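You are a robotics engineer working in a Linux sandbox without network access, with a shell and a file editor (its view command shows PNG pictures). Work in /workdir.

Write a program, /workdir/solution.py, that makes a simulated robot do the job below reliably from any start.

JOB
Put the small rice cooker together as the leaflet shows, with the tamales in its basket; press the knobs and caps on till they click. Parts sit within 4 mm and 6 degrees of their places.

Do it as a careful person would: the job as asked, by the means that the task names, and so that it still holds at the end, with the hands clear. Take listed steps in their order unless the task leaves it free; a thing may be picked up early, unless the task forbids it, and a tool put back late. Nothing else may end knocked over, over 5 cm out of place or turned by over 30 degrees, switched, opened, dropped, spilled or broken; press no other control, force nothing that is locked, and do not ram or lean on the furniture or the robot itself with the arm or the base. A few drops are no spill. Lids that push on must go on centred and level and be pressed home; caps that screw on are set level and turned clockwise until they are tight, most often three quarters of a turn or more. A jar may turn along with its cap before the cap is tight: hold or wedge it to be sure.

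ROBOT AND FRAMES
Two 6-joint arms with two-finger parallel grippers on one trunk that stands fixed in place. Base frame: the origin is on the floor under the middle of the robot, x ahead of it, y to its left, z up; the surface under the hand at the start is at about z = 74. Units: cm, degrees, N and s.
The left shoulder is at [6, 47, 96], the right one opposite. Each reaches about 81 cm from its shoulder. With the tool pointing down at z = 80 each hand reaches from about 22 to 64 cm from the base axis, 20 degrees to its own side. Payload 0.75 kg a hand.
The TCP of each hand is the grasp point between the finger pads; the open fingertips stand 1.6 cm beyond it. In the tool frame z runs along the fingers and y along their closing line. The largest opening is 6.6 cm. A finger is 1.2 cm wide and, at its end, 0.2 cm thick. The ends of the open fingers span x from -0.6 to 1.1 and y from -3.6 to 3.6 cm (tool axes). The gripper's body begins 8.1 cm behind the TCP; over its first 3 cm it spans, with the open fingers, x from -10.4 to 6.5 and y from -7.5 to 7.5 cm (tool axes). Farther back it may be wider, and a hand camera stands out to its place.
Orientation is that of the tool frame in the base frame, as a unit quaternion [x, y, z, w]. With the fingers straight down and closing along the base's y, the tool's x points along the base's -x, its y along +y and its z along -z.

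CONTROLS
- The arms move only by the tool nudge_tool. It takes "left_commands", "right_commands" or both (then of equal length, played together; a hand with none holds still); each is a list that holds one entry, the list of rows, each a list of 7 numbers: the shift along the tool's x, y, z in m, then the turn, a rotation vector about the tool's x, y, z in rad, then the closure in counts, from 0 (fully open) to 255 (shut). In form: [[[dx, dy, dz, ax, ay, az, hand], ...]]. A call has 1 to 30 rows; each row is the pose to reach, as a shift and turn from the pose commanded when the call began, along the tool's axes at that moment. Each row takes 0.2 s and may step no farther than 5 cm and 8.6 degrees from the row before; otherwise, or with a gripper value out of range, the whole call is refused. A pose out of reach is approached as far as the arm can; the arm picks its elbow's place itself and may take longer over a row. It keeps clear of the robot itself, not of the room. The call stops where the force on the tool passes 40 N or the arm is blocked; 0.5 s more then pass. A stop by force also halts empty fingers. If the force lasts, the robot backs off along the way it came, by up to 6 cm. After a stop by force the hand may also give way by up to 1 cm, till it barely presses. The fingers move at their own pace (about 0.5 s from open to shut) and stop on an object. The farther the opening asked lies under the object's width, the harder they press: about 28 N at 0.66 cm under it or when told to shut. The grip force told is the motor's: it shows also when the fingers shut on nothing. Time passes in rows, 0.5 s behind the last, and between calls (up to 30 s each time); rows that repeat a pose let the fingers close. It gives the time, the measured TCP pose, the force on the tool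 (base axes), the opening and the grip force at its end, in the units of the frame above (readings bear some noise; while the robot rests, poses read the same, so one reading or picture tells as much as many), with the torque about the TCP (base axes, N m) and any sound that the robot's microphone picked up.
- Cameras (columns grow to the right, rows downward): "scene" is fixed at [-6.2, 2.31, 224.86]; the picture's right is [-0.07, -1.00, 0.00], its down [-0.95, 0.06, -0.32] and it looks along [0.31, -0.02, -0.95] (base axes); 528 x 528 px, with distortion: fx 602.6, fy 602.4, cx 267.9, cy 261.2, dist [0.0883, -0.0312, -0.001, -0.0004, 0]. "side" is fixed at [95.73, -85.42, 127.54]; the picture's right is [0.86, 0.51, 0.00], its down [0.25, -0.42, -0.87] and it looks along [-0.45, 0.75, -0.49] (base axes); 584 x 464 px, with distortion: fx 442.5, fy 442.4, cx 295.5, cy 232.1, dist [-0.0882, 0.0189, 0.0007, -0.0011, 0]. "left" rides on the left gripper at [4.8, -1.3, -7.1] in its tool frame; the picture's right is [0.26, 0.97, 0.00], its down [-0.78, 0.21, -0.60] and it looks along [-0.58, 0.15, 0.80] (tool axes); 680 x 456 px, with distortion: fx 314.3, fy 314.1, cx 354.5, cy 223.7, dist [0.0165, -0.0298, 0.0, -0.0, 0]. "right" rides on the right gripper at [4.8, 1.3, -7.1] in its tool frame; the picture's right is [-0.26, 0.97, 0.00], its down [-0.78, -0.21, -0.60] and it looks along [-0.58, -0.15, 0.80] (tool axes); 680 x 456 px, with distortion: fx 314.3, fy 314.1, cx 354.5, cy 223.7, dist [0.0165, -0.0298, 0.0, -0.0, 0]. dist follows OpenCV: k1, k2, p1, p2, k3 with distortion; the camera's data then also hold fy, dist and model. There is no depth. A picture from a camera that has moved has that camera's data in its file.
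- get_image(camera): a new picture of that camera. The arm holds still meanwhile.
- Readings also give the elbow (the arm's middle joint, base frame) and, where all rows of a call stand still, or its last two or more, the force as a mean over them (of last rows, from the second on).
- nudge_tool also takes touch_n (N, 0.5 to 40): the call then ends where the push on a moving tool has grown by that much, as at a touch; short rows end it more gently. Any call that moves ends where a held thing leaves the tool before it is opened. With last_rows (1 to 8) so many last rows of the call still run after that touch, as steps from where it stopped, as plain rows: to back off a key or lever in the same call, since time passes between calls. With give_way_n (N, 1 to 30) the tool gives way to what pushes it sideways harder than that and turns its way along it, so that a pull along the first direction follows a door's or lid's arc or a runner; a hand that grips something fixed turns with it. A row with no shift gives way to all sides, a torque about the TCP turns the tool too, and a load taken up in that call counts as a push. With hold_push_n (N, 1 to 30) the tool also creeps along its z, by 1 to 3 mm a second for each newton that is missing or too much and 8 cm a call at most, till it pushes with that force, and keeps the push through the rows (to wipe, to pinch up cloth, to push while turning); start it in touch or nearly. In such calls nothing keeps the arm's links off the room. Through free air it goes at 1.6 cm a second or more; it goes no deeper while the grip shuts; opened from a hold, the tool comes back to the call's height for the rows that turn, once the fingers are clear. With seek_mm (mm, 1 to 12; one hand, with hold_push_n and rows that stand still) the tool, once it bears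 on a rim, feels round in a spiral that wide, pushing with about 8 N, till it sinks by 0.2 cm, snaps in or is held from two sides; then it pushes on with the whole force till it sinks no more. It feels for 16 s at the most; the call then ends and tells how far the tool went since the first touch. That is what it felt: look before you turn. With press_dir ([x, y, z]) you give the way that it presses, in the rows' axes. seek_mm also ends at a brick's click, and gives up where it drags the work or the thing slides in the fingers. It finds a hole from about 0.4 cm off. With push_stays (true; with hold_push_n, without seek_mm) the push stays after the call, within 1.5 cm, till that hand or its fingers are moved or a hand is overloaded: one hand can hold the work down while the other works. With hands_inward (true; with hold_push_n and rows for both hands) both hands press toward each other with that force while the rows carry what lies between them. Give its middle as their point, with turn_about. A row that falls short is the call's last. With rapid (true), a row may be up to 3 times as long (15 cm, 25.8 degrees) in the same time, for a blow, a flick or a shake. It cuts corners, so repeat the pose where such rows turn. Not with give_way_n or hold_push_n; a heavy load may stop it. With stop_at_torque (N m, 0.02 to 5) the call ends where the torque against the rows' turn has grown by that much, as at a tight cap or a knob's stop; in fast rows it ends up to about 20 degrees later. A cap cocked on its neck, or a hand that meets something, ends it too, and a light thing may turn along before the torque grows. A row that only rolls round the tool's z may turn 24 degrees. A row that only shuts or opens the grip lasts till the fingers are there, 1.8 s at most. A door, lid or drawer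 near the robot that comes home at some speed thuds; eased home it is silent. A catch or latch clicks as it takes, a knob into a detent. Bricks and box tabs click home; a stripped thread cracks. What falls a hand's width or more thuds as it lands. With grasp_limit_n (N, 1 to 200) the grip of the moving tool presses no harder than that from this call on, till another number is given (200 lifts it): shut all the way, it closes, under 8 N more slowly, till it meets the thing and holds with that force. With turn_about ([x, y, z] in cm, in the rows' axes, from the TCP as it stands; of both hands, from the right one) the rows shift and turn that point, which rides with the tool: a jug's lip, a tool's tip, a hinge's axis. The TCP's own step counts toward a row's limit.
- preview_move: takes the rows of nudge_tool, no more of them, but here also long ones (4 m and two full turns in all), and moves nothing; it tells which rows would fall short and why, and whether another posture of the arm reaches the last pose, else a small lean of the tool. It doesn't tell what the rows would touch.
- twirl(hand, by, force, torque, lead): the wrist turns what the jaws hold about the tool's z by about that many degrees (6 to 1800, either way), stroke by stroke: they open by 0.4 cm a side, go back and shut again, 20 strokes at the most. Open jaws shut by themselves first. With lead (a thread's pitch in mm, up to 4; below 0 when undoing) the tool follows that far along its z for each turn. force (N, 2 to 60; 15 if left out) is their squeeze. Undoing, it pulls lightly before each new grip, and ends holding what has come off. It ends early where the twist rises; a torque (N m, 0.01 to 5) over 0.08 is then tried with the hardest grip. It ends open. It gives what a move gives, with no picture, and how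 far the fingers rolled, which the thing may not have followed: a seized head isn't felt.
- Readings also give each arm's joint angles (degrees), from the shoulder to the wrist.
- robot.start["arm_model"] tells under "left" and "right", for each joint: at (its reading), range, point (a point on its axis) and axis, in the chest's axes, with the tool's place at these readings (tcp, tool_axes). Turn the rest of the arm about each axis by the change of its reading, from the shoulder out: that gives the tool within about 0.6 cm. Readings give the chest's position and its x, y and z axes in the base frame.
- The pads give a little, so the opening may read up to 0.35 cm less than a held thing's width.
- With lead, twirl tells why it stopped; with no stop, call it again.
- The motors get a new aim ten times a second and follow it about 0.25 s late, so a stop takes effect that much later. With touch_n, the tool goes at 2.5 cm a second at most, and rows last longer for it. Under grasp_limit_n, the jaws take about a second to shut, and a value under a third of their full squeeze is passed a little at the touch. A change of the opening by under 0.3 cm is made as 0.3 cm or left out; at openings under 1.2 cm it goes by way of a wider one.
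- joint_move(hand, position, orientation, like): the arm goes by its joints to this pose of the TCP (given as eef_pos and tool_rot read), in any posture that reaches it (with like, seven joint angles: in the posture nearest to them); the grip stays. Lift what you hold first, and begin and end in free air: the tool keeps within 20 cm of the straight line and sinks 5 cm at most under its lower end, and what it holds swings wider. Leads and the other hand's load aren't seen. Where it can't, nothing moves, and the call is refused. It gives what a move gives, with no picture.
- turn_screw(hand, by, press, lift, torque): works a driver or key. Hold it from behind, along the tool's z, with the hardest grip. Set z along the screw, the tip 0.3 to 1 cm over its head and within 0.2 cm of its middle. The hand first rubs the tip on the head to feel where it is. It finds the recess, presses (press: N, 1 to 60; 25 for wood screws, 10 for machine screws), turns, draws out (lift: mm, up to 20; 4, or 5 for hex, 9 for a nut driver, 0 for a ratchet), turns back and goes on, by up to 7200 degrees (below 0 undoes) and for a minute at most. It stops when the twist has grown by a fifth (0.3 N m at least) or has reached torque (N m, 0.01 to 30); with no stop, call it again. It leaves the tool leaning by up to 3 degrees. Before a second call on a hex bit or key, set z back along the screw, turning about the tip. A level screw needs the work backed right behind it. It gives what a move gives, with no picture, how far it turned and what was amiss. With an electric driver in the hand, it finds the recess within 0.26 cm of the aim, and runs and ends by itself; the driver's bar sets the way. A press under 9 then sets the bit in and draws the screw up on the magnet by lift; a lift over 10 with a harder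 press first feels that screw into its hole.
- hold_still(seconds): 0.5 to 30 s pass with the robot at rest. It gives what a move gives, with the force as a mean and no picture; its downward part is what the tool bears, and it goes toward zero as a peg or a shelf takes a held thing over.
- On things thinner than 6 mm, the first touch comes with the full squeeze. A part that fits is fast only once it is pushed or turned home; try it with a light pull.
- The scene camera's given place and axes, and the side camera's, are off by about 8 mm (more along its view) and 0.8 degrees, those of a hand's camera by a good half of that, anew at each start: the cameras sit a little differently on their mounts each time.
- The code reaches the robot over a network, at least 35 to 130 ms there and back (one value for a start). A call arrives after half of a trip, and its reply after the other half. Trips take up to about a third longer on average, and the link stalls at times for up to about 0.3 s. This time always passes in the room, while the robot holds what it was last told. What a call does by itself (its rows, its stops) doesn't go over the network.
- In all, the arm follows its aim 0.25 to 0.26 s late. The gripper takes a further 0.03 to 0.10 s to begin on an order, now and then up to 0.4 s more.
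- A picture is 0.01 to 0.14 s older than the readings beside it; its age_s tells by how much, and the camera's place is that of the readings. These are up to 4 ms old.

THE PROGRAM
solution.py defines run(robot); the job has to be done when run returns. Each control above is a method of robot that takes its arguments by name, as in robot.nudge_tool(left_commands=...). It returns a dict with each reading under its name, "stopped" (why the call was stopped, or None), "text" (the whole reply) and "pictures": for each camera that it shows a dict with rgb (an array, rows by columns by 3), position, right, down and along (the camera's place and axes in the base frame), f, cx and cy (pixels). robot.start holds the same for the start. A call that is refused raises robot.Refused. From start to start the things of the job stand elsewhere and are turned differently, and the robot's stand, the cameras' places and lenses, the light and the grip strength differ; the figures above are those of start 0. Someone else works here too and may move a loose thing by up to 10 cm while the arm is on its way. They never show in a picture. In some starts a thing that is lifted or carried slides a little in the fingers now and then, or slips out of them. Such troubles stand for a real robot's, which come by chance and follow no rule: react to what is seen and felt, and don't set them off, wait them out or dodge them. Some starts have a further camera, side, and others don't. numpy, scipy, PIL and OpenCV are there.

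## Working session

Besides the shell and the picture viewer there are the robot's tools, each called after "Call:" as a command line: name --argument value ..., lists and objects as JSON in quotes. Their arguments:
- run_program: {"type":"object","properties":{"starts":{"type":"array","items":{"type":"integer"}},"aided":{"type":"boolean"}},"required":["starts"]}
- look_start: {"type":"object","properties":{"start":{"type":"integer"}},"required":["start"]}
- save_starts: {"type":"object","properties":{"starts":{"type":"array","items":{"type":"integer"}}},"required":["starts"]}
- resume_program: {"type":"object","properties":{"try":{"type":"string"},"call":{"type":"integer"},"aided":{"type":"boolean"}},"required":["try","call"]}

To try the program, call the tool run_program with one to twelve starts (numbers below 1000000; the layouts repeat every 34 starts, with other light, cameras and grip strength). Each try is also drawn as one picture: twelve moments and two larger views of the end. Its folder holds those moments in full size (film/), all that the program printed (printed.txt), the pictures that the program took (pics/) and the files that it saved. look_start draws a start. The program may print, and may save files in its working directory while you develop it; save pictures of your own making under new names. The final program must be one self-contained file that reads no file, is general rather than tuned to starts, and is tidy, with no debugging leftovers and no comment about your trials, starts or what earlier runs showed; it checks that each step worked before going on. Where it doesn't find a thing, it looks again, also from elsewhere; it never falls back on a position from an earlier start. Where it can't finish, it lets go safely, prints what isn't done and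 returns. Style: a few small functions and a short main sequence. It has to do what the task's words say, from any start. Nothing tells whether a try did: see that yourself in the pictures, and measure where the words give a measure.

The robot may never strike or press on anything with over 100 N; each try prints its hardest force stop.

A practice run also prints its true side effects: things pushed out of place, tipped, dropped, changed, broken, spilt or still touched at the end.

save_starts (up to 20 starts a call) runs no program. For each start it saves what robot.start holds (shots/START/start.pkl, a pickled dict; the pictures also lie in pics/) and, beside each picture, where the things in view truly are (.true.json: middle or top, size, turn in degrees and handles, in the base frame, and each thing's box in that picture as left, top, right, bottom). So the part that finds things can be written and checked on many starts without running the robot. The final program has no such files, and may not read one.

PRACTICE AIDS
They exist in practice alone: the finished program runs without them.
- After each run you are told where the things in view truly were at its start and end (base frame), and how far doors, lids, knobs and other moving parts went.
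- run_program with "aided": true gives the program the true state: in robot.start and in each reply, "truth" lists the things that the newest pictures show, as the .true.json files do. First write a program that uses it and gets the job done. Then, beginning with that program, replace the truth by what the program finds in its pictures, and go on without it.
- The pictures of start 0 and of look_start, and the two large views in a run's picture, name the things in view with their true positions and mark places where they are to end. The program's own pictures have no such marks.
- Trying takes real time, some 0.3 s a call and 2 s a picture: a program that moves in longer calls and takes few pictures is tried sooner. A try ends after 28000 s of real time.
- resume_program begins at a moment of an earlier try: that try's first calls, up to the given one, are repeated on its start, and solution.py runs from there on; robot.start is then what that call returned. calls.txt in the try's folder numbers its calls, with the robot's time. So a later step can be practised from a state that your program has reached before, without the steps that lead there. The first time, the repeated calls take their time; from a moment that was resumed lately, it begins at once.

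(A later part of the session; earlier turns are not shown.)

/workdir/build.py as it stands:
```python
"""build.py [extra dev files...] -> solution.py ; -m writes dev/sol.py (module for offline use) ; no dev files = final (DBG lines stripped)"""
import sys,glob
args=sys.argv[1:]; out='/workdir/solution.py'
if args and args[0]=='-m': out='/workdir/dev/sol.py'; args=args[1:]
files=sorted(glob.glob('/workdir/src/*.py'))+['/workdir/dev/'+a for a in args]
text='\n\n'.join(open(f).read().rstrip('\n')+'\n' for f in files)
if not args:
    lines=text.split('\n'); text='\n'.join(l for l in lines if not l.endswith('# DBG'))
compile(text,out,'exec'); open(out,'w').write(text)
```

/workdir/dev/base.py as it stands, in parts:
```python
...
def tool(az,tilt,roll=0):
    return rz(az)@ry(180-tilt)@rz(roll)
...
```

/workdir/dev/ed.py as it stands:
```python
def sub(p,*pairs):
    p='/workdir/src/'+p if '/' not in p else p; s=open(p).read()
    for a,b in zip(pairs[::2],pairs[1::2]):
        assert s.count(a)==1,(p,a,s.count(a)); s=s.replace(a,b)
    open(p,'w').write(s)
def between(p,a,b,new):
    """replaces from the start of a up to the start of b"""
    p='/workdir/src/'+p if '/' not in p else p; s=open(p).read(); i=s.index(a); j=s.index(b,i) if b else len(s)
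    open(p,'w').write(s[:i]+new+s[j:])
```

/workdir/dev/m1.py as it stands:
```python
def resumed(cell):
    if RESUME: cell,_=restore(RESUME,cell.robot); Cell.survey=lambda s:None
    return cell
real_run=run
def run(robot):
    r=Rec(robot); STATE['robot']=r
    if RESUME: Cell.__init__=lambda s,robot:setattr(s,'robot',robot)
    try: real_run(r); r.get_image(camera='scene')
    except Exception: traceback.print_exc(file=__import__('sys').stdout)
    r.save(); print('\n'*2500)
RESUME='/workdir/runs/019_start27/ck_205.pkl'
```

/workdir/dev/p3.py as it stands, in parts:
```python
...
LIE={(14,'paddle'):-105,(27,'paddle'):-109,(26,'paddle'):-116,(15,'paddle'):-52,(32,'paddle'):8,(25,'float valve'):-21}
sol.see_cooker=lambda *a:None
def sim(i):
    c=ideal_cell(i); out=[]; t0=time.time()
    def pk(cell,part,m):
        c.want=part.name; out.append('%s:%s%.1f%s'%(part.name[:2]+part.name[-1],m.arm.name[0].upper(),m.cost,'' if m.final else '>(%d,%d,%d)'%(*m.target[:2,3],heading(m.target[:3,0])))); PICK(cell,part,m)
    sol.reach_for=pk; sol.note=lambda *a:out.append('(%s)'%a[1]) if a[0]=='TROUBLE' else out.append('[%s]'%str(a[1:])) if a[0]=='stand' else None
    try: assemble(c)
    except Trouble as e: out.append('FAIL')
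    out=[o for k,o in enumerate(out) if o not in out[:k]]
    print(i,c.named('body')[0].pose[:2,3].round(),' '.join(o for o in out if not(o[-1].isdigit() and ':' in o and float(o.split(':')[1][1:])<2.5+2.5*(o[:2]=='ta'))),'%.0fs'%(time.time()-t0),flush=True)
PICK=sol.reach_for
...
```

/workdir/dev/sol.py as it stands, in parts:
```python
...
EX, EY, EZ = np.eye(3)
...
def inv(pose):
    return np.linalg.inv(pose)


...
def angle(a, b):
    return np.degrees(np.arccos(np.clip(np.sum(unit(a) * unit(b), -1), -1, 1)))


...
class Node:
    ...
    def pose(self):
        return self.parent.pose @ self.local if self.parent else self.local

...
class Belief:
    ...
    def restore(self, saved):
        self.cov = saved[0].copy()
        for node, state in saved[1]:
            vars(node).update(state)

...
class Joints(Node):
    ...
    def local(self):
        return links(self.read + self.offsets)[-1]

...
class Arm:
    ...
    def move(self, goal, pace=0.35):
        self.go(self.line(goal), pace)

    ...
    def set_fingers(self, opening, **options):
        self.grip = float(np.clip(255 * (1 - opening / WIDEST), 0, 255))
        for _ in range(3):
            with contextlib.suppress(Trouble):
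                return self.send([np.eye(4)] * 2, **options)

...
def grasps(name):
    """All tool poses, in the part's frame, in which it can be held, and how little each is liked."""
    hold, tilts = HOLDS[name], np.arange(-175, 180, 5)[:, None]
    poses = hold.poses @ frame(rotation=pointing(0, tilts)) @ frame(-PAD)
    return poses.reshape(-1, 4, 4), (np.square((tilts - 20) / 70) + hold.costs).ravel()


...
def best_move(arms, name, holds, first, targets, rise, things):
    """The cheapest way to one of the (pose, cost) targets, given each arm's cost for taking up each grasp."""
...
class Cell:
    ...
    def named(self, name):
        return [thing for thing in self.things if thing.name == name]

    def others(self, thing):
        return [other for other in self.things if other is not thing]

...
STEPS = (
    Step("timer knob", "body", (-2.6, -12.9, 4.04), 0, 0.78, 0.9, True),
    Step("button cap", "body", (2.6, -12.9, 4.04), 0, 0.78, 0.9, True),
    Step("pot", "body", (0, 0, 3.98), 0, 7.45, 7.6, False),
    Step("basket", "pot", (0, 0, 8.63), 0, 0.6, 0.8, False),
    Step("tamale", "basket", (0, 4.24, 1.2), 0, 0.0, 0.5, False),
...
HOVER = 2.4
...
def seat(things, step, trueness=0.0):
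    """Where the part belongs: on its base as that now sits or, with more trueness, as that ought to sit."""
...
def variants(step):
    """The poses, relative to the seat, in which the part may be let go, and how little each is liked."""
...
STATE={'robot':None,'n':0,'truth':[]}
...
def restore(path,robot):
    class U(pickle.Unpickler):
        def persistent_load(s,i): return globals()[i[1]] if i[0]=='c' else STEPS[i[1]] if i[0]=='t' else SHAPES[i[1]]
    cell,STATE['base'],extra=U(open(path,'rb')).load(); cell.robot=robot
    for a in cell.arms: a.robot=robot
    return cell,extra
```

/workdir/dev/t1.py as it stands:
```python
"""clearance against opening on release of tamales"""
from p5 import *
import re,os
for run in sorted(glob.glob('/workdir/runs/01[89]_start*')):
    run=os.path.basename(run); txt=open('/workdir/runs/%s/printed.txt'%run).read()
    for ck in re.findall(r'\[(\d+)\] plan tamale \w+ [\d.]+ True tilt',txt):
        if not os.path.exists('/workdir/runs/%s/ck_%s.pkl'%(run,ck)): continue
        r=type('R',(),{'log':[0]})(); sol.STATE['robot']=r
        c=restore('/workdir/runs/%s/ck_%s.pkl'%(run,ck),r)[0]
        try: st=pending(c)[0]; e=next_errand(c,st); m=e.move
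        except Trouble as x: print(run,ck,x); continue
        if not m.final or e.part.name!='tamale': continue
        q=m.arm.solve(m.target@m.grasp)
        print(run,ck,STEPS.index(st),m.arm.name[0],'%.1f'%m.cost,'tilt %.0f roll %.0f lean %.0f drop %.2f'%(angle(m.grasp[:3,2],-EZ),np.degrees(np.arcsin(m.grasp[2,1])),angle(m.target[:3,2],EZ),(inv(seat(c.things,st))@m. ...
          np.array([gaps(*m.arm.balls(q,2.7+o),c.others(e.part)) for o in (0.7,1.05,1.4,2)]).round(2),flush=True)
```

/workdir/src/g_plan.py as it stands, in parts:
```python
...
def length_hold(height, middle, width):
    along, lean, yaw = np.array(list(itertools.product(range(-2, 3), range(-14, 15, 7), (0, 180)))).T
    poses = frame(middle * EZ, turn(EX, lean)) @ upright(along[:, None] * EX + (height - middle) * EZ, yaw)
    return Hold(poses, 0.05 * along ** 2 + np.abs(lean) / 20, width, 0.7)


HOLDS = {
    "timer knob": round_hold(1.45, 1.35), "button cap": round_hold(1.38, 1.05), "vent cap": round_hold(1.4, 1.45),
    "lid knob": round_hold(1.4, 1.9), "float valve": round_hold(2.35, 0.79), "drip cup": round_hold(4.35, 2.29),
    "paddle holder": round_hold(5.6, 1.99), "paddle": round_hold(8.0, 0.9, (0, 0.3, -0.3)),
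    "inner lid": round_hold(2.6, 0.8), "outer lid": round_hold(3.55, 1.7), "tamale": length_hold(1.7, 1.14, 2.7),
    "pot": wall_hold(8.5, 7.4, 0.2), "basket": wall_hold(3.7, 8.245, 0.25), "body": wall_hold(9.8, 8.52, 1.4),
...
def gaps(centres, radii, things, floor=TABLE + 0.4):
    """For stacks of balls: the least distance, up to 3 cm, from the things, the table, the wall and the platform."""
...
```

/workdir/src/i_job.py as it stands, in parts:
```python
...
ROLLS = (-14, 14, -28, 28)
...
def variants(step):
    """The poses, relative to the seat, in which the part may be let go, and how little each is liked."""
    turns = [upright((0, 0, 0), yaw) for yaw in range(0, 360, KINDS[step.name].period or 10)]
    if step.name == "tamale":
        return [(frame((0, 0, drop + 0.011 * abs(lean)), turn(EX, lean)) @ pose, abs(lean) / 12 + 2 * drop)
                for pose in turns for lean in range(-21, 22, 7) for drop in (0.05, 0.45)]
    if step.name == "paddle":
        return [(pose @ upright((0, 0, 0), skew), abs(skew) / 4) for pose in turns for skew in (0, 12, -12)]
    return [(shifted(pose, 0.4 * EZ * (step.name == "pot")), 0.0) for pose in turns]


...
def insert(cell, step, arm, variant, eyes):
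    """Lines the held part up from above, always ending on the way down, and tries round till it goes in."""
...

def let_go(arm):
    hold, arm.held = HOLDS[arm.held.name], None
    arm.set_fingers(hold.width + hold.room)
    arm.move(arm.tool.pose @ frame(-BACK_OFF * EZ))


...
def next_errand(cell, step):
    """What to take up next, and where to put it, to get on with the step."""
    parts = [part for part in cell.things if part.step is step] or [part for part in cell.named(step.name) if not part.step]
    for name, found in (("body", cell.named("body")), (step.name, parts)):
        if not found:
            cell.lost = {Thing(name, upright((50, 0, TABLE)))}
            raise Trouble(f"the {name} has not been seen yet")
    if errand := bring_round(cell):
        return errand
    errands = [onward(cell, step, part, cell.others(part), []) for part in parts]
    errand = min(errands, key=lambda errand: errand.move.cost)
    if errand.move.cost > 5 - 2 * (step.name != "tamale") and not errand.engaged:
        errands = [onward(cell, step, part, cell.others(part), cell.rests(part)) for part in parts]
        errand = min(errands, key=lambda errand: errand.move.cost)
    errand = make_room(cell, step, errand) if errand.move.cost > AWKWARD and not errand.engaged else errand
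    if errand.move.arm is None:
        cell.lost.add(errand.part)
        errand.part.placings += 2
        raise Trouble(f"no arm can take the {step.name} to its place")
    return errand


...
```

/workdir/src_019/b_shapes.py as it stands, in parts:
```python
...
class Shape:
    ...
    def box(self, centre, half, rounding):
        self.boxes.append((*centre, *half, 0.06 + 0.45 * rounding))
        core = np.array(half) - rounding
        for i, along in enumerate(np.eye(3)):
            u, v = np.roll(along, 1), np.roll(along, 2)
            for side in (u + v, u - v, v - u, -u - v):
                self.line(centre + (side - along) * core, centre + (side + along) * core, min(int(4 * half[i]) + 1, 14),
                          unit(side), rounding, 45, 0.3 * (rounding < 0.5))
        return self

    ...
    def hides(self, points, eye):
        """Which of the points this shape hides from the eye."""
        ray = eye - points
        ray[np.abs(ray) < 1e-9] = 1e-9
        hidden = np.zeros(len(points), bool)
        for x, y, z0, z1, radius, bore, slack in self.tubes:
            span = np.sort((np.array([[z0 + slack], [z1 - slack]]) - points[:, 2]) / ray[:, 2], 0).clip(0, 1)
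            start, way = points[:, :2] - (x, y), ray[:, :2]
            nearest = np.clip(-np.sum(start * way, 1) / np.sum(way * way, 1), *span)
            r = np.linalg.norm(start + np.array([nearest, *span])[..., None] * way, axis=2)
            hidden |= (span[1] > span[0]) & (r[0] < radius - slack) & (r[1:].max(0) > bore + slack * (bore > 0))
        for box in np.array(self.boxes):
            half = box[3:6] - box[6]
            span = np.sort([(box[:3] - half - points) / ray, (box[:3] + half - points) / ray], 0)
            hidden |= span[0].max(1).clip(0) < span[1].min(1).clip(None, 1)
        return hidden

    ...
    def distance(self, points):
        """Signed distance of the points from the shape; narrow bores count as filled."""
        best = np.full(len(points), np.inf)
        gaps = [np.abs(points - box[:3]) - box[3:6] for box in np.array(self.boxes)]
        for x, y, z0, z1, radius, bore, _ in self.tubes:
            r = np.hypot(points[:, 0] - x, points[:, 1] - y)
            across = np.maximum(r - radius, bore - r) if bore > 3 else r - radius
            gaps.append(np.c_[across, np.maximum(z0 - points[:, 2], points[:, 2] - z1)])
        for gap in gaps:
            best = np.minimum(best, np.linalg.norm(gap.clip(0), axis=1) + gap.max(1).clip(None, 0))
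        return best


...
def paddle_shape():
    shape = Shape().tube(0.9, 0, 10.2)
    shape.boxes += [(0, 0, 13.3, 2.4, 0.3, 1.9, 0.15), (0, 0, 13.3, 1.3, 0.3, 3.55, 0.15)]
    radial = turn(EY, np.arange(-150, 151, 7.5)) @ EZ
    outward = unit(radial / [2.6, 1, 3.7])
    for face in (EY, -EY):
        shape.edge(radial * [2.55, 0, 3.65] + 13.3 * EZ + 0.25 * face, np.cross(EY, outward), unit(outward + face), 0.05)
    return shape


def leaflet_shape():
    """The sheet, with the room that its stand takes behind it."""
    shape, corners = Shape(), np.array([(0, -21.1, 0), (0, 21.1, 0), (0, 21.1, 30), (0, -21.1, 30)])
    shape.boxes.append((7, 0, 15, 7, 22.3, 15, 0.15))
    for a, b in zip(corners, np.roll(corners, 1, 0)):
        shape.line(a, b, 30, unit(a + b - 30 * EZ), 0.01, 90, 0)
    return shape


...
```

```bash
cd /workdir/dev; sed -i 's/True tilt/True +tilt/' t1.py; OMP_NUM_THREADS=1 timeout 570 python t1.py
```

```text
018_start13 190 4 l 3.0 tilt 35 roll 0 lean 7 drop 0.13 [0.32 0.3  0.26 0.02]
018_start13 209 4 l 3.1 tilt 30 roll 0 lean 7 drop 0.13 [0.33 0.31 0.29 0.19]
018_start13 264 5 l 2.5 tilt 15 roll 0 lean 0 drop 0.05 [ 0.43  0.28  0.13 -0.1 ]
018_start13 317 6 l 3.4 tilt 20 roll 0 lean 0 drop 0.45 [ 0.42  0.29  0.2  -0.07]
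018_start16 220 4 l 2.5 tilt 25 roll 0 lean 0 drop 0.05 [ 0.38  0.22  0.06 -0.21]
018_start16 282 5 l 3.9 tilt 17 roll -7 lean 0 drop 0.05 [0.32 0.27 0.25 0.19]
018_start22 172 4 l 2.5 tilt 20 roll 0 lean 0 drop 0.05 [ 0.41  0.25  0.1  -0.14]
018_start22 206 5 l 2.9 tilt 15 roll 0 lean 7 drop 0.13 [0.36 0.34 0.32 0.33]
018_start22 232 6 l 3.3 tilt 15 roll 0 lean 0 drop 0.45 [ 0.41  0.3   0.18 -0.12]
018_start24 149 4 l 4.2 tilt 40 roll 0 lean 14 drop 0.20 [0.16 0.11 0.08 0.16]
018_start24 177 5 l 3.2 tilt 40 roll 0 lean 7 drop 0.13 [0.3  0.28 0.26 0.03]
018_start24 211 6 l 4.5 tilt 40 roll 0 lean 0 drop 0.45 [ 0.3   0.14 -0.01 -0.18]
018_start3 165 4 l 4.1 tilt 40 roll 0 lean 14 drop 0.20 [0.16 0.12 0.08 0.17]
018_start3 192 5 l 3.2 tilt 40 roll 0 lean 7 drop 0.13 [0.3  0.28 0.26 0.03]
018_start3 220 6 l 4.1 tilt 35 roll 0 lean 0 drop 0.45 [ 0.35  0.2   0.06 -0.09]
018_start31 150 4 r 4.4 tilt 40 roll 0 lean 14 drop 0.20 [0.15 0.1  0.07 0.12]
018_start31 178 5 l 4.3 tilt 35 roll 0 lean 0 drop 0.45 [ 0.32  0.15 -0.   -0.25]
018_start31 235 6 r 3.8 tilt 20 roll 0 lean 0 drop 0.45 [ 0.36  0.24  0.16 -0.12]
018_start51 248 4 l 1.8 tilt 0 roll 0 lean 0 drop 0.05 [0.56 0.43 0.3  0.13]
018_start51 274 5 l 2.1 tilt 10 roll 0 lean 0 drop 0.05 [ 0.41  0.27  0.13 -0.06]
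018_start51 306 6 l 2.7 tilt 0 roll 0 lean 0 drop 0.45 [ 0.55  0.37  0.2  -0.1 ]
018_start70 232 4 l 1.9 tilt 0 roll 0 lean 0 drop 0.05 [0.56 0.43 0.31 0.13]
018_start70 264 5 l 2.0 tilt 5 roll 0 lean 0 drop 0.05 [0.47 0.32 0.19 0.  ]
018_start70 291 6 l 3.6 tilt 7 roll -7 lean 7 drop 0.13 [ 0.38  0.23  0.11 -0.01]
019_start14 164 4 l 4.0 tilt 40 roll 0 lean 14 drop 0.20 [0.16 0.12 0.08 0.18]
019_start14 203 5 l 3.1 tilt 35 roll 0 lean 7 drop 0.13 [ 0.3   0.28  0.18 -0.06]
019_start14 249 6 l 4.6 tilt 35 roll 0 lean 0 drop 0.45 [ 0.28  0.14  0.02 -0.1 ]
019_start16 200 4 l 2.6 tilt 25 roll 0 lean 0 drop 0.05 [ 0.38  0.21  0.05 -0.21]
019_start16 231 5 l 2.5 tilt 15 roll 0 lean 0 drop 0.05 [ 0.41  0.25  0.1  -0.13]
019_start16 260 6 l 3.2 tilt 15 roll 0 lean 0 drop 0.45 [ 0.42  0.31  0.21 -0.09]
019_start18 189 4 l 3.0 tilt 30 roll 0 lean 7 drop 0.13 [0.33 0.31 0.29 0.18]
019_start18 257 5 l 2.0 tilt 5 roll 0 lean 0 drop 0.05 [ 0.45  0.31  0.17 -0.02]
019_start18 305 6 l 3.5 tilt 10 roll 0 lean 0 drop 0.45 [ 0.4   0.25  0.07 -0.22]
019_start25 162 4 l 4.4 tilt 40 roll 0 lean 14 drop 0.20 [0.15 0.11 0.07 0.14]
019_start25 184 4 l 5.2 tilt 35 roll 0 lean 14 drop 0.20 [0.16 0.11 0.08 0.25]
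019_start25 210 5 l 3.3 tilt 40 roll 0 lean 7 drop 0.13 [0.31 0.28 0.26 0.04]
019_start25 267 6 r 3.8 tilt 25 roll 0 lean 0 drop 0.45 [ 0.35  0.22  0.11 -0.11]
019_start26 227 4 r 3.3 tilt 35 roll 0 lean 7 drop 0.13 [0.33 0.3  0.26 0.02]
019_start26 256 5 l 3.2 tilt 40 roll 0 lean 7 drop 0.13 [0.3  0.28 0.25 0.02]
019_start26 301 6 r 4.8 tilt 20 roll 0 lean 0 drop 0.45 [ 0.29  0.2   0.05 -0.25]
019_start27 170 4 l 4.1 tilt 40 roll 0 lean 14 drop 0.20 [0.15 0.11 0.08 0.14]
019_start27 215 5 l 4.3 tilt 25 roll 0 lean 0 drop 0.05 [ 0.3   0.13 -0.03 -0.31]
019_start28 156 4 r 3.4 tilt 30 roll 0 lean 7 drop 0.13 [0.33 0.3  0.28 0.16]
019_start28 187 5 r 2.8 tilt 15 roll 0 lean 0 drop 0.05 [ 0.43  0.27  0.12 -0.1 ]
019_start28 215 6 l 5.0 tilt 40 roll 0 lean 0 drop 0.45 [ 0.25  0.09 -0.06 -0.18]
019_start6 195 4 l 2.3 tilt 15 roll 0 lean 0 drop 0.05 [ 0.42  0.27  0.14 -0.06]
019_start6 222 5 l 2.4 tilt 15 roll 0 lean 0 drop 0.05 [ 0.39  0.23  0.08 -0.15]
019_start6 253 6 l 3.0 tilt 10 roll 0 lean 0 drop 0.45 [ 0.47  0.35  0.18 -0.12]
```

```bash
cd /workdir/dev; cat > t2.py <<'EOF'
"""middle lane with neighbours too near"""
from p5 import *
import re,os
for run,ck in (('019_start14',249),('019_start28',215),('018_start24',211),('019_start26',301),('019_start25',267),('019_start6',253)):
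    r=type('R',(),{'log':[0]})(); sol.STATE['robot']=r
    c=restore('/workdir/runs/%s/ck_%s.pkl'%(run,ck),r)[0]; out=[]
    st=STEPS[6]; part=[t for t in c.named('tamale') if not t.parent][0]; G,dis=grasps('tamale')
    for a,b in ((0,0),(.2,.2),(.3,0),(0,.3),(.3,.3),(.45,.45)):
        for t in c.named('tamale'):
            if t.parent: t.local[1,3]=4.24-a if t.local[1,3]>0 else -4.24+b
        m=best_move(c.arms,'tamale',G,[dis,dis],[(seat(c.things,st)@v,x) for v,x in variants(st) if v[0,0]>0],st.clear+HOVER,c.others(part))
        out.append('%.1f'%m.cost+(' r%.0f l%.0f d%.1f'%(np.degrees(np.arcsin(m.grasp[2,1])),angle(m.target[:3,2],EZ),(inv(seat(c.things,st))@m.target)[2,3]) if m.arm else ''))
    print(run,' | '.join(out),flush=True)
EOF
OMP_NUM_THREADS=1 timeout 570 python t2.py
```

```text
019_start14 2.7 r0 l0 d0.4 | 4.2 r0 l0 d0.4 | 3.8 r7 l0 d0.4 | 3.0 r0 l0 d0.4 | 4.5 r-7 l7 d0.5 | 5.3 r-7 l7 d0.5
019_start28 2.3 r0 l0 d0.5 | 3.7 r0 l0 d0.5 | 3.9 r0 l0 d0.5 | 4.1 r7 l7 d0.5 | 4.3 r0 l0 d0.5 | 4.9 r0 l0 d0.5
018_start24 3.9 r0 l0 d0.5 | 6.4 r14 l7 d0.5 | 6.0 r7 l7 d0.5 | 4.9 r7 l0 d0.5 | inf | inf
019_start26 2.5 r0 l0 d0.4 | 3.9 r0 l0 d0.4 | 4.3 r-7 l7 d0.5 | 4.2 r7 l7 d0.5 | 4.5 r0 l0 d0.4 | 5.3 r0 l0 d0.4
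019_start25 2.6 r0 l0 d0.5 | 4.1 r0 l0 d0.5 | 4.2 r7 l0 d0.5 | 3.5 r0 l0 d0.5 | 4.7 r0 l0 d0.5 | 5.3 r-7 l7 d0.5
019_start6 2.0 r0 l0 d0.5 | 2.4 r0 l0 d0.5 | 2.8 r0 l0 d0.5 | 2.5 r0 l0 d0.5 | 2.8 r0 l0 d0.5 | 3.3 r0 l0 d0.5
```

```bash
cd /workdir/dev; cat > /tmp/e2.py <<'EOF'
import sys; sys.path.insert(0,'/workdir/dev')
from ed import *
sub('b_shapes.py','self.boxes.append((*centre, *half, 0.06 + 0.45 * rounding))','self.boxes.append((*centre, *half, rounding))',
'            half = box[3:6] - box[6]\n','            half = box[3:6] - 0.06 - 0.45 * box[6]\n',
'''        gaps = [np.abs(points - box[:3]) - box[3:6] for box in np.array(self.boxes)]
''','''        cores = [(np.abs(points - box[:3]) - box[3:6] + box[6], box[6]) for box in np.array(self.boxes)]
''','''            gaps.append(np.c_[across, np.maximum(z0 - points[:, 2], points[:, 2] - z1)])
        for gap in gaps:
            best = np.minimum(best, np.linalg.norm(gap.clip(0), axis=1) + gap.max(1).clip(None, 0))''','''            cores.append((np.c_[across, np.maximum(z0 - points[:, 2], points[:, 2] - z1)], 0))
        for gap, rounding in cores:
            best = np.minimum(best, np.linalg.norm(gap.clip(0), axis=1) + gap.max(1).clip(None, 0) - rounding)''',
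'(0, 0, 13.3, 2.4, 0.3, 1.9, 0.15), (0, 0, 13.3, 1.3, 0.3, 3.55, 0.15)','(0, 0, 13.3, 2.4, 0.3, 1.9, 0.2), (0, 0, 13.3, 1.3, 0.3, 3.55, 0.2)',
'(7, 0, 15, 7, 22.3, 15, 0.15)','(7, 0, 15, 7, 22.3, 15, 0.2)')
sub('g_plan.py','np.abs(lean) / 20','np.abs(lean) / 6')
sub('i_job.py','''def let_go(arm):
    hold, arm.held = HOLDS[arm.held.name], None
    arm.set_fingers(hold.width + hold.room)
''','''def let_go(arm):
    """Opens the fingers, wider if they lean and the part may roll, and backs off."""
    hold, arm.held = HOLDS[arm.held.name], None
    arm.set_fingers(hold.width + hold.room + 3 * abs(arm.tool.pose[2, 1]))
''')
EOF
python /tmp/e2.py; cd ..; python build.py -m rec.py dbg.py; cd dev; OMP_NUM_THREADS=1 timeout 570 python t2.py
```

```text
019_start14 1.4 r0 l0 d0.0 | 1.7 r0 l0 d0.4 | 2.0 r0 l0 d0.4 | 1.4 r0 l0 d0.4 | 2.0 r0 l0 d0.4 | 2.7 r0 l0 d0.4
019_start28 1.0 r0 l0 d0.1 | 1.5 r0 l0 d0.5 | 1.6 r0 l0 d0.5 | 1.7 r0 l0 d0.5 | 1.8 r0 l0 d0.5 | 2.4 r0 l0 d0.5
018_start24 2.0 r0 l0 d0.5 | 2.8 r0 l0 d0.5 | 2.9 r0 l0 d0.5 | 3.4 r0 l7 d0.5 | 3.5 r0 l0 d0.5 | 4.7 r0 l0 d0.5
019_start26 1.2 r0 l0 d0.0 | 1.6 r0 l0 d0.4 | 1.9 r0 l0 d0.4 | 1.7 r0 l0 d0.4 | 1.9 r0 l0 d0.4 | 2.6 r0 l0 d0.4
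019_start25 1.3 r0 l0 d0.0 | 1.6 r0 l0 d0.5 | 2.0 r0 l0 d0.5 | 1.5 r0 l0 d0.5 | 2.0 r0 l0 d0.5 | 2.7 r0 l0 d0.5
019_start6 0.6 r0 l0 d0.1 | 1.3 r0 l0 d0.5 | 1.3 r0 l0 d0.5 | 1.3 r0 l0 d0.5 | 1.3 r0 l0 d0.5 | 1.5 r0 l0 d0.5
```

```bash
cd /workdir/dev; python - <<'EOF'
import sys; sys.path.insert(0,'/workdir/dev')
from ed import *
sub('i_job.py','errand.move.cost > 5 - 2 * (step.name != "tamale") and not errand.engaged','errand.move.cost > 3 and not errand.engaged')
sub('/workdir/dev/p3.py','sol.see_cooker=lambda *a:None\n','sol.see_cooker=sol.see_table=sol.review=lambda *a:None\n','<2.5+2.5*(o[:2]==\'ta\')','<2.5+1*(o[:2]==\'ta\')')
EOF
cd ..; python build.py -m rec.py dbg.py; cd dev; export OMP_NUM_THREADS=1; (timeout 570 python p3.py $(seq 0 2 33) > /tmp/pa.txt 2>&1 &) ; timeout 570 python p3.py $(seq 1 2 33) > /tmp/pb.txt 2>&1; sleep 5; cat /tmp/pa.txt /tmp/pb.txt | sort -n | cut -c1-330
```

```text
0 [52. -0.]  68s
1 [50. -2.]  56s
2 [42.  6.] [(array([42.06,  6.4 ]), np.float64(-43.0), [])] boy:L0.0>(42,6,-43) 45s
3 [56.  3.] tae:L3.6 38s
4 [57.  9.] [(array([57.1,  8.6]), np.float64(-91.0), [])] boy:L0.0>(57,8,-91) drp:R2.0>(41,-2,0) 58s
5 [49. -2.]  50s
6 [47.  4.] [(array([47.  ,  4.11]), np.float64(-57.0), [])] boy:L0.3>(46,4,-56) 32s
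7 [44. -2.] [(array([43.9, -3.7]), np.float64(-89.0), ['paddle holder'])] par:R0.1>(36,-24,0) [(array([43.9, -2.2]), np.float64(-89.0), [])] boy:L0.0>(43,-2,-88) 88s
8 [51. -2.]  50s
9 [51. -0.] tae:R3.8 50s
10 [48.  4.] [(array([48.33,  3.51]), np.float64(-97.0), [])] boy:L0.0>(48,3,-97) 45s
11 [51. -0.]  56s
12 [55.  8.] [(array([54.9,  8.4]), np.float64(-74.0), [])] boy:L0.0>(54,8,-74) bat:R2.4>(57,-32,59) 49s
13 [53.  7.] [(array([53.2 ,  7.35]), np.float64(-75.0), [])] boy:L0.0>(53,7,-75) 39s
14 [50. -2.] tae:L5.0>(36,21,-90) 86s
15 [48. -4.] pae:R5.7>(44,-39,-150) 35s
16 [51.  6.] [(array([50.6 ,  5.63]), np.float64(-54.0), [])] boy:L0.0>(50,5,-54) 29s
17 [46.  6.] [(array([46.2,  6.4]), np.float64(-44.0), [])] boy:L0.0>(46,6,-44) 37s
18 [50.  8.]  21s
19 [50. -1.]  50s
21 [50. -1.]  49s
```

```bash
cd /workdir; python - <<'EOF'
import sys; sys.path.insert(0,'/workdir/dev')
from ed import *
sub('i_job.py','for lean in range(-21, 22, 7) for drop','for lean in range(-14, 15, 7) for drop')
EOF
sed -i "s#^RESUME=.*#RESUME=None#" dev/m1.py; python build.py rec.py dbg.py m1.py; python build.py -m rec.py dbg.py
pkill -f p3.py
```

```text
(no output)
```

Call:
run_program --starts '[94,95,82,83,100,104,81,93]' --aided true

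```text
start 94: the program ran to its end; ended at 1027 s after 637 calls; force stops 0; side effects: none; picture: runs/023_start94/film.png
truly, at the start (base frame, cm): small cooker body middle [46.9, -3.3, 79.7], turned -87.0 degrees; small inner pot middle [55.4, 22.0, 79.1], turned -90.0 degrees; steamer basket middle [58.5, -35.6, 76.9], turned 61.0 degrees; tamale middle [30.8, 5.6, 75.1], turned 85.0 degrees; tamale middle [36.4, 20.7, 75.5], turned -104.0 degrees; tamale middle [62.1, 36.4, 75.5], turned -97.0 degrees; inner lid middle [34.4, -48.5, 77.0], turned 164.0 degrees; outer lid middle [40.0, 35.4, 76.4], turned -90.0 degrees; float valve middle [51.4, 42.9, 75.7], turned 136.0 degrees; drip cup middle [39.8, -33.5, 76.8], turned -57.0 degrees; paddle holder middle [44.3, -26.6, 77.4], turned -166.0 degrees; rice paddle middle [51.5, -59.3, 74.9], turned -26.0 degrees; lid knob middle [54.2, 54.6, 75.1], turned -158.0 degrees; vent cap middle [67.3, -12.0, 74.8], turned 48.0 degrees; timer knob middle [30.1, -10.9, 74.9], turned -79.0 degrees; button cap middle [27.9, 33.1, 74.8], turned -72.0 degrees
truly, at the end (base frame, cm): small cooker body middle [46.9, -3.3, 79.7], turned -87.0 degrees; small inner pot middle [49.4, -3.3, 82.7], turned -180.0 degrees; steamer basket middle [49.3, -3.4, 89.1], turned 92.0 degrees; tamale middle [53.7, -3.2, 89.0], turned 92.0 degrees; tamale middle [45.3, -3.4, 89.0], turned 92.0 degrees; inner lid middle [49.3, -3.4, 93.5], turned -114.0 degrees; outer lid middle [49.3, -3.3, 93.1], turned -86.0 degrees; float valve middle [48.9, 2.1, 93.6], turned 51.0 degrees; drip cup middle [40.7, 5.6, 81.6], turned -5.0 degrees; paddle holder middle [41.6, -13.0, 80.9], turned 107.0 degrees; rice paddle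 middle [41.5, -13.1, 86.9], turned 139.0 degrees; lid knob middle [49.3, -3.4, 96.2], turned 65.0 degrees; vent cap middle [49.7, -8.8, 94.4], turned 14.0 degrees; timer knob middle [36.6, -1.3, 78.9], turned -166.0 degrees; button cap middle [36.8, -6.5, 78.8], turned -130.0 degrees; pot mat middle [47.4, 29.0, 74.7], turned -90.0 degrees

start 95: the program ran to its end; ended at 970 s after 602 calls; force stops 0; side effects: none; picture: runs/023_start95/film.png
truly, at the start (base frame, cm): small cooker body middle [52.4, 3.1, 79.7], turned -90.0 degrees; small inner pot middle [60.4, 27.0, 79.1], turned -90.0 degrees; steamer basket middle [59.5, -19.2, 76.9], turned -175.0 degrees; tamale middle [36.6, 25.1, 75.5], turned 136.0 degrees; tamale middle [43.2, 23.5, 75.5], turned -90.0 degrees; tamale middle [34.9, 9.3, 75.1], turned 115.0 degrees; inner lid middle [47.4, -46.1, 76.9], turned 32.0 degrees; outer lid middle [45.0, 40.4, 76.4], turned -90.0 degrees; float valve middle [67.2, 44.6, 75.7], turned 94.0 degrees; drip cup middle [41.6, -23.4, 76.8], turned 6.0 degrees; paddle holder middle [45.5, -14.7, 77.4], turned 95.0 degrees; rice paddle middle [58.3, -51.8, 74.9], turned -19.0 degrees; lid knob middle [63.6, 55.8, 75.1], turned 117.0 degrees; vent cap middle [74.3, -43.2, 74.8], turned -169.0 degrees; timer knob middle [35.2, -15.4, 75.2], turned 146.0 degrees; lid mat middle [52.4, -28.0, 75.9], turned -90.0 degrees
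truly, at the end (base frame, cm): small cooker body middle [52.4, 3.1, 79.7], turned -90.0 degrees; small inner pot middle [54.9, 3.1, 82.7], turned -178.0 degrees; steamer basket middle [54.9, 3.1, 89.1], turned -91.0 degrees; tamale middle [50.8, 3.0, 89.0], turned 89.0 degrees; tamale middle [55.0, 3.2, 89.0], turned 90.0 degrees; inner lid middle [54.9, 3.0, 93.5], turned 153.0 degrees; outer lid middle [54.9, 3.1, 93.1], turned -87.0 degrees; float valve middle [54.7, 8.5, 93.6], turned 7.0 degrees; drip cup middle [46.7, 12.3, 81.6], turned -84.0 degrees; paddle holder middle [46.6, -6.5, 80.9], turned 0.0 degrees; rice paddle middle [46.6, -6.5, 86.9], turned 140.0 degrees; lid knob middle [54.9, 3.0, 96.2], turned 27.0 degrees; vent cap middle [55.2, -2.4, 94.4], turned -160.0 degrees; timer knob middle [42.2, 5.5, 78.9], turned 56.0 degrees; button cap middle [42.2, 0.3, 78.8], turned 130.0 degrees; pot mat middle [52.4, 34.0, 74.7], turned -90.0 degrees

start 82: the program ran to its end; ended at 1057 s after 579 calls; force stops 0; side effects: none; picture: runs/023_start82/film.png
truly, at the start (base frame, cm): small cooker body middle [47.4, -1.9, 79.7], turned -90.0 degrees; small inner pot middle [56.2, 26.9, 79.1], turned -173.0 degrees; steamer basket middle [62.3, -25.7, 76.9], turned -85.0 degrees; tamale middle [31.4, 14.6, 75.5], turned -42.0 degrees; tamale middle [38.2, 18.5, 75.5], turned -90.0 degrees; tamale middle [43.3, 18.5, 75.5], turned -90.0 degrees; inner lid middle [38.3, -44.1, 77.0], turned 101.0 degrees; outer lid middle [36.8, 41.5, 76.3], turned 93.0 degrees; float valve middle [67.2, 37.2, 75.3], turned -96.0 degrees; drip cup middle [39.3, -25.0, 76.8], turned -85.0 degrees; paddle holder middle [52.8, -41.3, 77.4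], turned -166.0 degrees; rice paddle middle [49.2, -57.0, 74.9], turned -15.0 degrees; lid knob middle [59.8, 53.1, 75.1], turned -143.0 degrees; vent cap middle [67.8, -43.8, 74.8], turned 50.0 degrees; timer knob middle [31.0, -1.7, 74.9], turned 128.0 degrees; button cap middle [54.9, 44.1, 75.2], turned -165.0 degrees
truly, at the end (base frame, cm): small cooker body middle [48.0, -4.8, 79.7], turned -107.0 degrees; small inner pot middle [50.5, -5.7, 82.7], turned 81.0 degrees; steamer basket middle [50.4, -5.8, 89.1], turned -108.0 degrees; tamale middle [50.5, -5.8, 89.0], turned 72.0 degrees; tamale middle [54.4, -6.9, 89.0], turned -108.0 degrees; tamale middle [46.4, -4.4, 89.0], turned -109.0 degrees; inner lid middle [50.4, -5.7, 93.5], turned 33.0 degrees; outer lid middle [50.4, -5.7, 93.1], turned -107.0 degrees; float valve middle [52.0, -0.4, 93.6], turned 166.0 degrees; drip cup middle [45.4, 5.7, 81.6], turned 137.0 degrees; paddle holder middle [39.7, -12.2, 80.9], turned 86.0 degrees; rice paddle middle [39.7, -12.2, 86.9], turned 120.0 degrees; lid knob middle [50.4, -5.7, 96.2], turned 110.0 degrees; vent cap middle [48.8, -11.0, 94.4], turned 15.0 degrees; timer knob middle [39.0, 0.6, 78.9], turned 22.0 degrees; button cap middle [37.5, -4.4, 78.8], turned 87.0 degrees

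start 83: the program ran to its end; ended at 783 s after 492 calls; force stops 0; side effects: none; picture: runs/023_start83/film.png
truly, at the start (base frame, cm): small cooker body middle [44.9, -4.1, 79.7], turned -89.0 degrees; small inner pot middle [54.1, 19.5, 79.1], turned -91.0 degrees; steamer basket middle [53.2, -28.7, 76.9], turned -87.0 degrees; tamale middle [31.8, 16.3, 75.5], turned -91.0 degrees; tamale middle [28.5, -2.2, 75.1], turned -98.0 degrees; tamale middle [38.3, 14.7, 75.5], turned 109.0 degrees; inner lid middle [38.3, -43.1, 77.0], turned -87.0 degrees; outer lid middle [38.9, 33.1, 76.4], turned -91.0 degrees; float valve middle [62.4, 53.8, 75.3], turned 71.0 degrees; drip cup middle [32.3, -30.4, 76.8], turned -87.0 degrees; paddle holder middle [38.6, -25.7, 77.4], turned -87.0 degrees; rice paddle middle [66.7, -58.0, 74.9], turned 38.0 degrees; lid knob middle [52.2, 42.8, 75.4], turned 56.0 degrees; vent cap middle [54.3, -40.3, 75.2], turned -50.0 degrees; timer knob middle [29.0, -10.8, 74.9], turned -15.0 degrees; button cap middle [57.5, 32.7, 75.2], turned -93.0 degrees
truly, at the end (base frame, cm): small cooker body middle [44.9, -4.1, 79.7], turned -89.0 degrees; small inner pot middle [47.5, -4.0, 82.7], turned -180.0 degrees; steamer basket middle [47.5, -4.1, 89.1], turned 91.0 degrees; tamale middle [43.3, -4.2, 89.0], turned -89.0 degrees; tamale middle [51.7, -3.9, 89.0], turned -88.0 degrees; tamale middle [47.5, -4.2, 89.0], turned 91.0 degrees; inner lid middle [47.4, -4.1, 93.5], turned -136.0 degrees; outer lid middle [47.4, -4.1, 93.1], turned -89.0 degrees; float valve middle [47.4, 1.5, 93.6], turned -18.0 degrees; drip cup middle [39.0, 5.0, 81.6], turned -56.0 degrees; paddle holder middle [39.5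, -13.7, 80.9], turned -178.0 degrees; rice paddle middle [39.6, -13.6, 86.9], turned 138.0 degrees; lid knob middle [47.4, -4.1, 96.2], turned 49.0 degrees; vent cap middle [47.5, -9.6, 94.4], turned -139.0 degrees; timer knob middle [34.7, -1.9, 78.9], turned -34.0 degrees; button cap middle [34.8, -7.1, 78.8], turned -80.0 degrees

start 100: the program ran to its end; ended at 1156 s after 758 calls; force stops 0; side effects: none; picture: runs/023_start100/film.png
truly, at the start (base frame, cm): small cooker body middle [48.5, -1.3, 79.7], turned -90.0 degrees; small inner pot middle [55.1, 21.0, 79.1], turned -91.0 degrees; steamer basket middle [53.8, -25.7, 76.9], turned -87.0 degrees; tamale middle [31.5, 19.8, 75.5], turned -71.0 degrees; tamale middle [60.4, 33.3, 75.5], turned 144.0 degrees; tamale middle [30.4, -10.2, 75.1], turned 107.0 degrees; inner lid middle [47.1, -47.2, 77.0], turned -7.0 degrees; outer lid middle [39.9, 34.6, 76.4], turned -91.0 degrees; drip cup middle [29.3, -37.4, 76.7], turned 110.0 degrees; paddle holder middle [40.2, -33.5, 77.4], turned 54.0 degrees; rice paddle middle [72.7, -44.2, 74.9], turned -82.0 degrees; lid knob middle [62.0, 41.4, 75.5], turned -155.0 degrees; vent cap middle [70.7, -53.6, 74.8], turned 156.0 degrees; timer knob middle [39.7, -27.8, 75.3], turned 9.0 degrees; button cap middle [52.6, 53.3, 74.8], turned -124.0 degrees; lid mat middle [46.4, -32.9, 75.9], turned -87.0 degrees
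truly, at the end (base frame, cm): small cooker body middle [48.4, -1.3, 79.7], turned -90.0 degrees; small inner pot middle [50.9, -1.4, 82.7], turned -179.0 degrees; steamer basket middle [50.9, -1.4, 89.1], turned -89.0 degrees; tamale middle [46.9, -1.5, 89.0], turned -90.0 degrees; tamale middle [55.1, -1.2, 89.0], turned 91.0 degrees; tamale middle [50.9, -1.3, 89.0], turned 91.0 degrees; inner lid middle [50.9, -1.5, 93.5], turned 104.0 degrees; outer lid middle [50.9, -1.4, 93.1], turned -89.0 degrees; float valve middle [50.9, 4.1, 93.6], turned -12.0 degrees; drip cup middle [42.7, 7.9, 81.6], turned -131.0 degrees; paddle holder middle [42.7, -10.8, 80.9], turned -36.0 degrees; rice paddle middle [42.7, -10.9, 86.9], turned -40.0 degrees; lid knob middle [50.9, -1.5, 96.2], turned 111.0 degrees; vent cap middle [51.0, -6.9, 94.4], turned 165.0 degrees; timer knob middle [38.2, 1.1, 78.9], turned 39.0 degrees; button cap middle [38.3, -4.1, 78.8], turned -54.0 degrees

start 104: the program ran to its end; ended at 919 s after 572 calls; force stops 0; side effects: none; picture: runs/023_start104/film.png
truly, at the start (base frame, cm): small cooker body middle [37.5, 2.2, 79.7], turned 2.0 degrees; small inner pot middle [50.4, 27.0, 79.1], turned -90.0 degrees; steamer basket middle [50.2, -21.2, 76.9], turned -90.0 degrees; tamale middle [28.1, 23.5, 75.5], turned -90.0 degrees; tamale middle [33.2, 23.5, 75.5], turned -90.0 degrees; tamale middle [38.3, 23.5, 75.5], turned -90.0 degrees; inner lid middle [31.7, -41.3, 77.0], turned 88.0 degrees; outer lid middle [35.0, 40.4, 76.4], turned -90.0 degrees; float valve middle [59.4, 56.9, 75.3], turned -89.0 degrees; drip cup middle [47.2, -34.1, 76.8], turned 176.0 degrees; paddle holder middle [55.1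, 3.0, 77.0], turned -108.0 degrees; rice paddle middle [45.2, -51.5, 82.5], turned 27.0 degrees; lid knob middle [57.2, 41.9, 75.5], turned 52.0 degrees; vent cap middle [27.6, -23.9, 75.2], turned 117.0 degrees; timer knob middle [36.9, -22.7, 75.3], turned -118.0 degrees; button cap middle [50.1, 38.8, 75.2], turned -49.0 degrees
truly, at the end (base frame, cm): small cooker body middle [40.6, 4.6, 79.7], turned -40.0 degrees; small inner pot middle [42.4, 6.5, 82.7], turned -150.0 degrees; steamer basket middle [42.4, 6.6, 89.1], turned -40.0 degrees; tamale middle [42.4, 6.5, 89.0], turned 139.0 degrees; tamale middle [45.0, 9.7, 89.0], turned -40.0 degrees; tamale middle [39.8, 3.3, 89.0], turned 140.0 degrees; inner lid middle [42.4, 6.6, 93.5], turned -152.0 degrees; outer lid middle [42.4, 6.6, 93.1], turned -44.0 degrees; float valve middle [38.5, 10.4, 93.6], turned 68.0 degrees; drip cup middle [30.0, 6.2, 81.6], turned 131.0 degrees; paddle holder middle [44.2, -5.9, 80.9], turned -102.0 degrees; rice paddle middle [44.1, -6.0, 86.9], turned -169.0 degrees; lid knob middle [42.4, 6.6, 96.2], turned 11.0 degrees; vent cap middle [46.3, 2.8, 94.4], turned 58.0 degrees; timer knob middle [32.2, -1.6, 78.9], turned -98.0 degrees; button cap middle [36.2, -4.9, 78.8], turned 11.0 degrees

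start 81: the program ran to its end; ended at 866 s after 531 calls; force stops 0; side effects: none; picture: runs/023_start81/film.png
truly, at the start (base frame, cm): small cooker body middle [53.5, 1.5, 79.7], turned -90.0 degrees; small inner pot middle [60.4, 27.0, 79.1], turned -90.0 degrees; steamer basket middle [60.2, -21.2, 76.9], turned -90.0 degrees; tamale middle [33.3, 26.3, 75.1], turned 92.0 degrees; tamale middle [35.7, 16.5, 75.4], turned 68.0 degrees; tamale middle [48.3, 23.5, 75.5], turned -90.0 degrees; inner lid middle [40.0, -40.1, 77.0], turned 1.0 degrees; outer lid middle [45.0, 40.4, 76.4], turned -90.0 degrees; float valve middle [65.5, 44.0, 75.7], turned -77.0 degrees; drip cup middle [34.3, -28.1, 76.6], turned -88.0 degrees; paddle holder middle [37.1, -15.5, 77.4], turned 11.0 degrees; rice paddle middle [44.0, -24.1, 82.9], turned 173.0 degrees; lid knob middle [67.4, 54.9, 75.1], turned -38.0 degrees; vent cap middle [72.5, -50.0, 74.8], turned 180.0 degrees; timer knob middle [36.9, -4.6, 74.9], turned -33.0 degrees; button cap middle [70.0, 40.7, 74.8], turned 53.0 degrees
truly, at the end (base frame, cm): small cooker body middle [45.5, 5.8, 79.7], turned -92.0 degrees; small inner pot middle [48.2, 5.6, 82.7], turned 175.0 degrees; steamer basket middle [48.2, 5.7, 89.1], turned -91.0 degrees; tamale middle [44.0, 5.6, 89.0], turned 88.0 degrees; tamale middle [48.1, 5.5, 89.0], turned 88.0 degrees; tamale middle [52.2, 5.5, 89.0], turned -91.0 degrees; inner lid middle [48.0, 5.7, 93.5], turned -40.0 degrees; outer lid middle [48.0, 5.7, 93.1], turned -93.0 degrees; float valve middle [48.2, 11.2, 93.6], turned -122.0 degrees; drip cup middle [40.2, 15.2, 81.6], turned -140.0 degrees; paddle holder middle [39.5, -3.5, 80.9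], turned -81.0 degrees; rice paddle middle [39.4, -3.5, 86.9], turned -44.0 degrees; lid knob middle [48.0, 5.7, 96.2], turned -131.0 degrees; vent cap middle [47.7, 0.2, 94.4], turned -142.0 degrees; timer knob middle [35.4, 8.6, 78.9], turned -57.0 degrees; button cap middle [35.2, 3.4, 78.8], turned 39.0 degrees

start 93: the program ran to its end; ended at 1061 s after 648 calls; force stops 0; side effects: none; picture: runs/023_start93/film.png
truly, at the start (base frame, cm): small cooker body middle [47.8, -3.1, 79.7], turned -90.0 degrees; small inner pot middle [54.7, 23.4, 79.1], turned -91.0 degrees; steamer basket middle [55.4, -28.3, 76.9], turned -87.0 degrees; tamale middle [54.1, 35.4, 75.5], turned -12.0 degrees; tamale middle [37.5, 20.1, 75.5], turned -91.0 degrees; tamale middle [42.6, 20.0, 75.5], turned -91.0 degrees; inner lid middle [36.8, -45.8, 77.0], turned 8.0 degrees; outer lid middle [39.4, 37.0, 76.4], turned -91.0 degrees; float valve middle [55.4, 39.0, 75.2], turned -111.0 degrees; drip cup middle [32.8, -25.8, 76.8], turned -63.0 degrees; paddle holder middle [40.1, -28.9, 77.4], turned -73.0 degrees; rice paddle middle [69.1, -13.3, 82.5], turned 17.0 degrees; lid knob middle [59.4, 41.9, 75.5], turned -91.0 degrees; vent cap middle [63.8, -51.1, 75.1], turned -44.0 degrees; timer knob middle [30.8, -10.4, 74.9], turned 125.0 degrees; button cap middle [68.0, 48.3, 74.8], turned 174.0 degrees
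truly, at the end (base frame, cm): small cooker body middle [47.8, -3.1, 79.7], turned -90.0 degrees; small inner pot middle [50.6, -3.2, 82.7], turned -180.0 degrees; steamer basket middle [50.6, -3.1, 89.1], turned -90.0 degrees; tamale middle [46.4, -3.1, 88.9], turned -89.0 degrees; inner lid middle [50.5, -3.2, 93.5], turned 88.0 degrees; outer lid middle [50.4, -3.2, 93.1], turned -90.0 degrees; float valve middle [50.4, 2.3, 93.5], turned -86.0 degrees; drip cup middle [41.9, 6.1, 81.6], turned -22.0 degrees; paddle holder middle [42.2, -12.6, 80.9], turned -163.0 degrees; rice paddle middle [42.2, -12.7, 86.9], turned -42.0 degrees; lid knob middle [50.5, -3.2, 96.2], turned -99.0 degrees; vent cap middle [50.4, -8.7, 94.4], turned 26.0 degrees; timer knob middle [37.6, -0.6, 78.9], turned 34.0 degrees; button cap middle [37.6, -5.8, 78.8], turned 126.0 degrees; pot mat middle [46.8, 30.5, 74.7], turned -91.0 degrees; lid mat middle [48.0, -35.5, 75.9], turned -87.0 degrees
```

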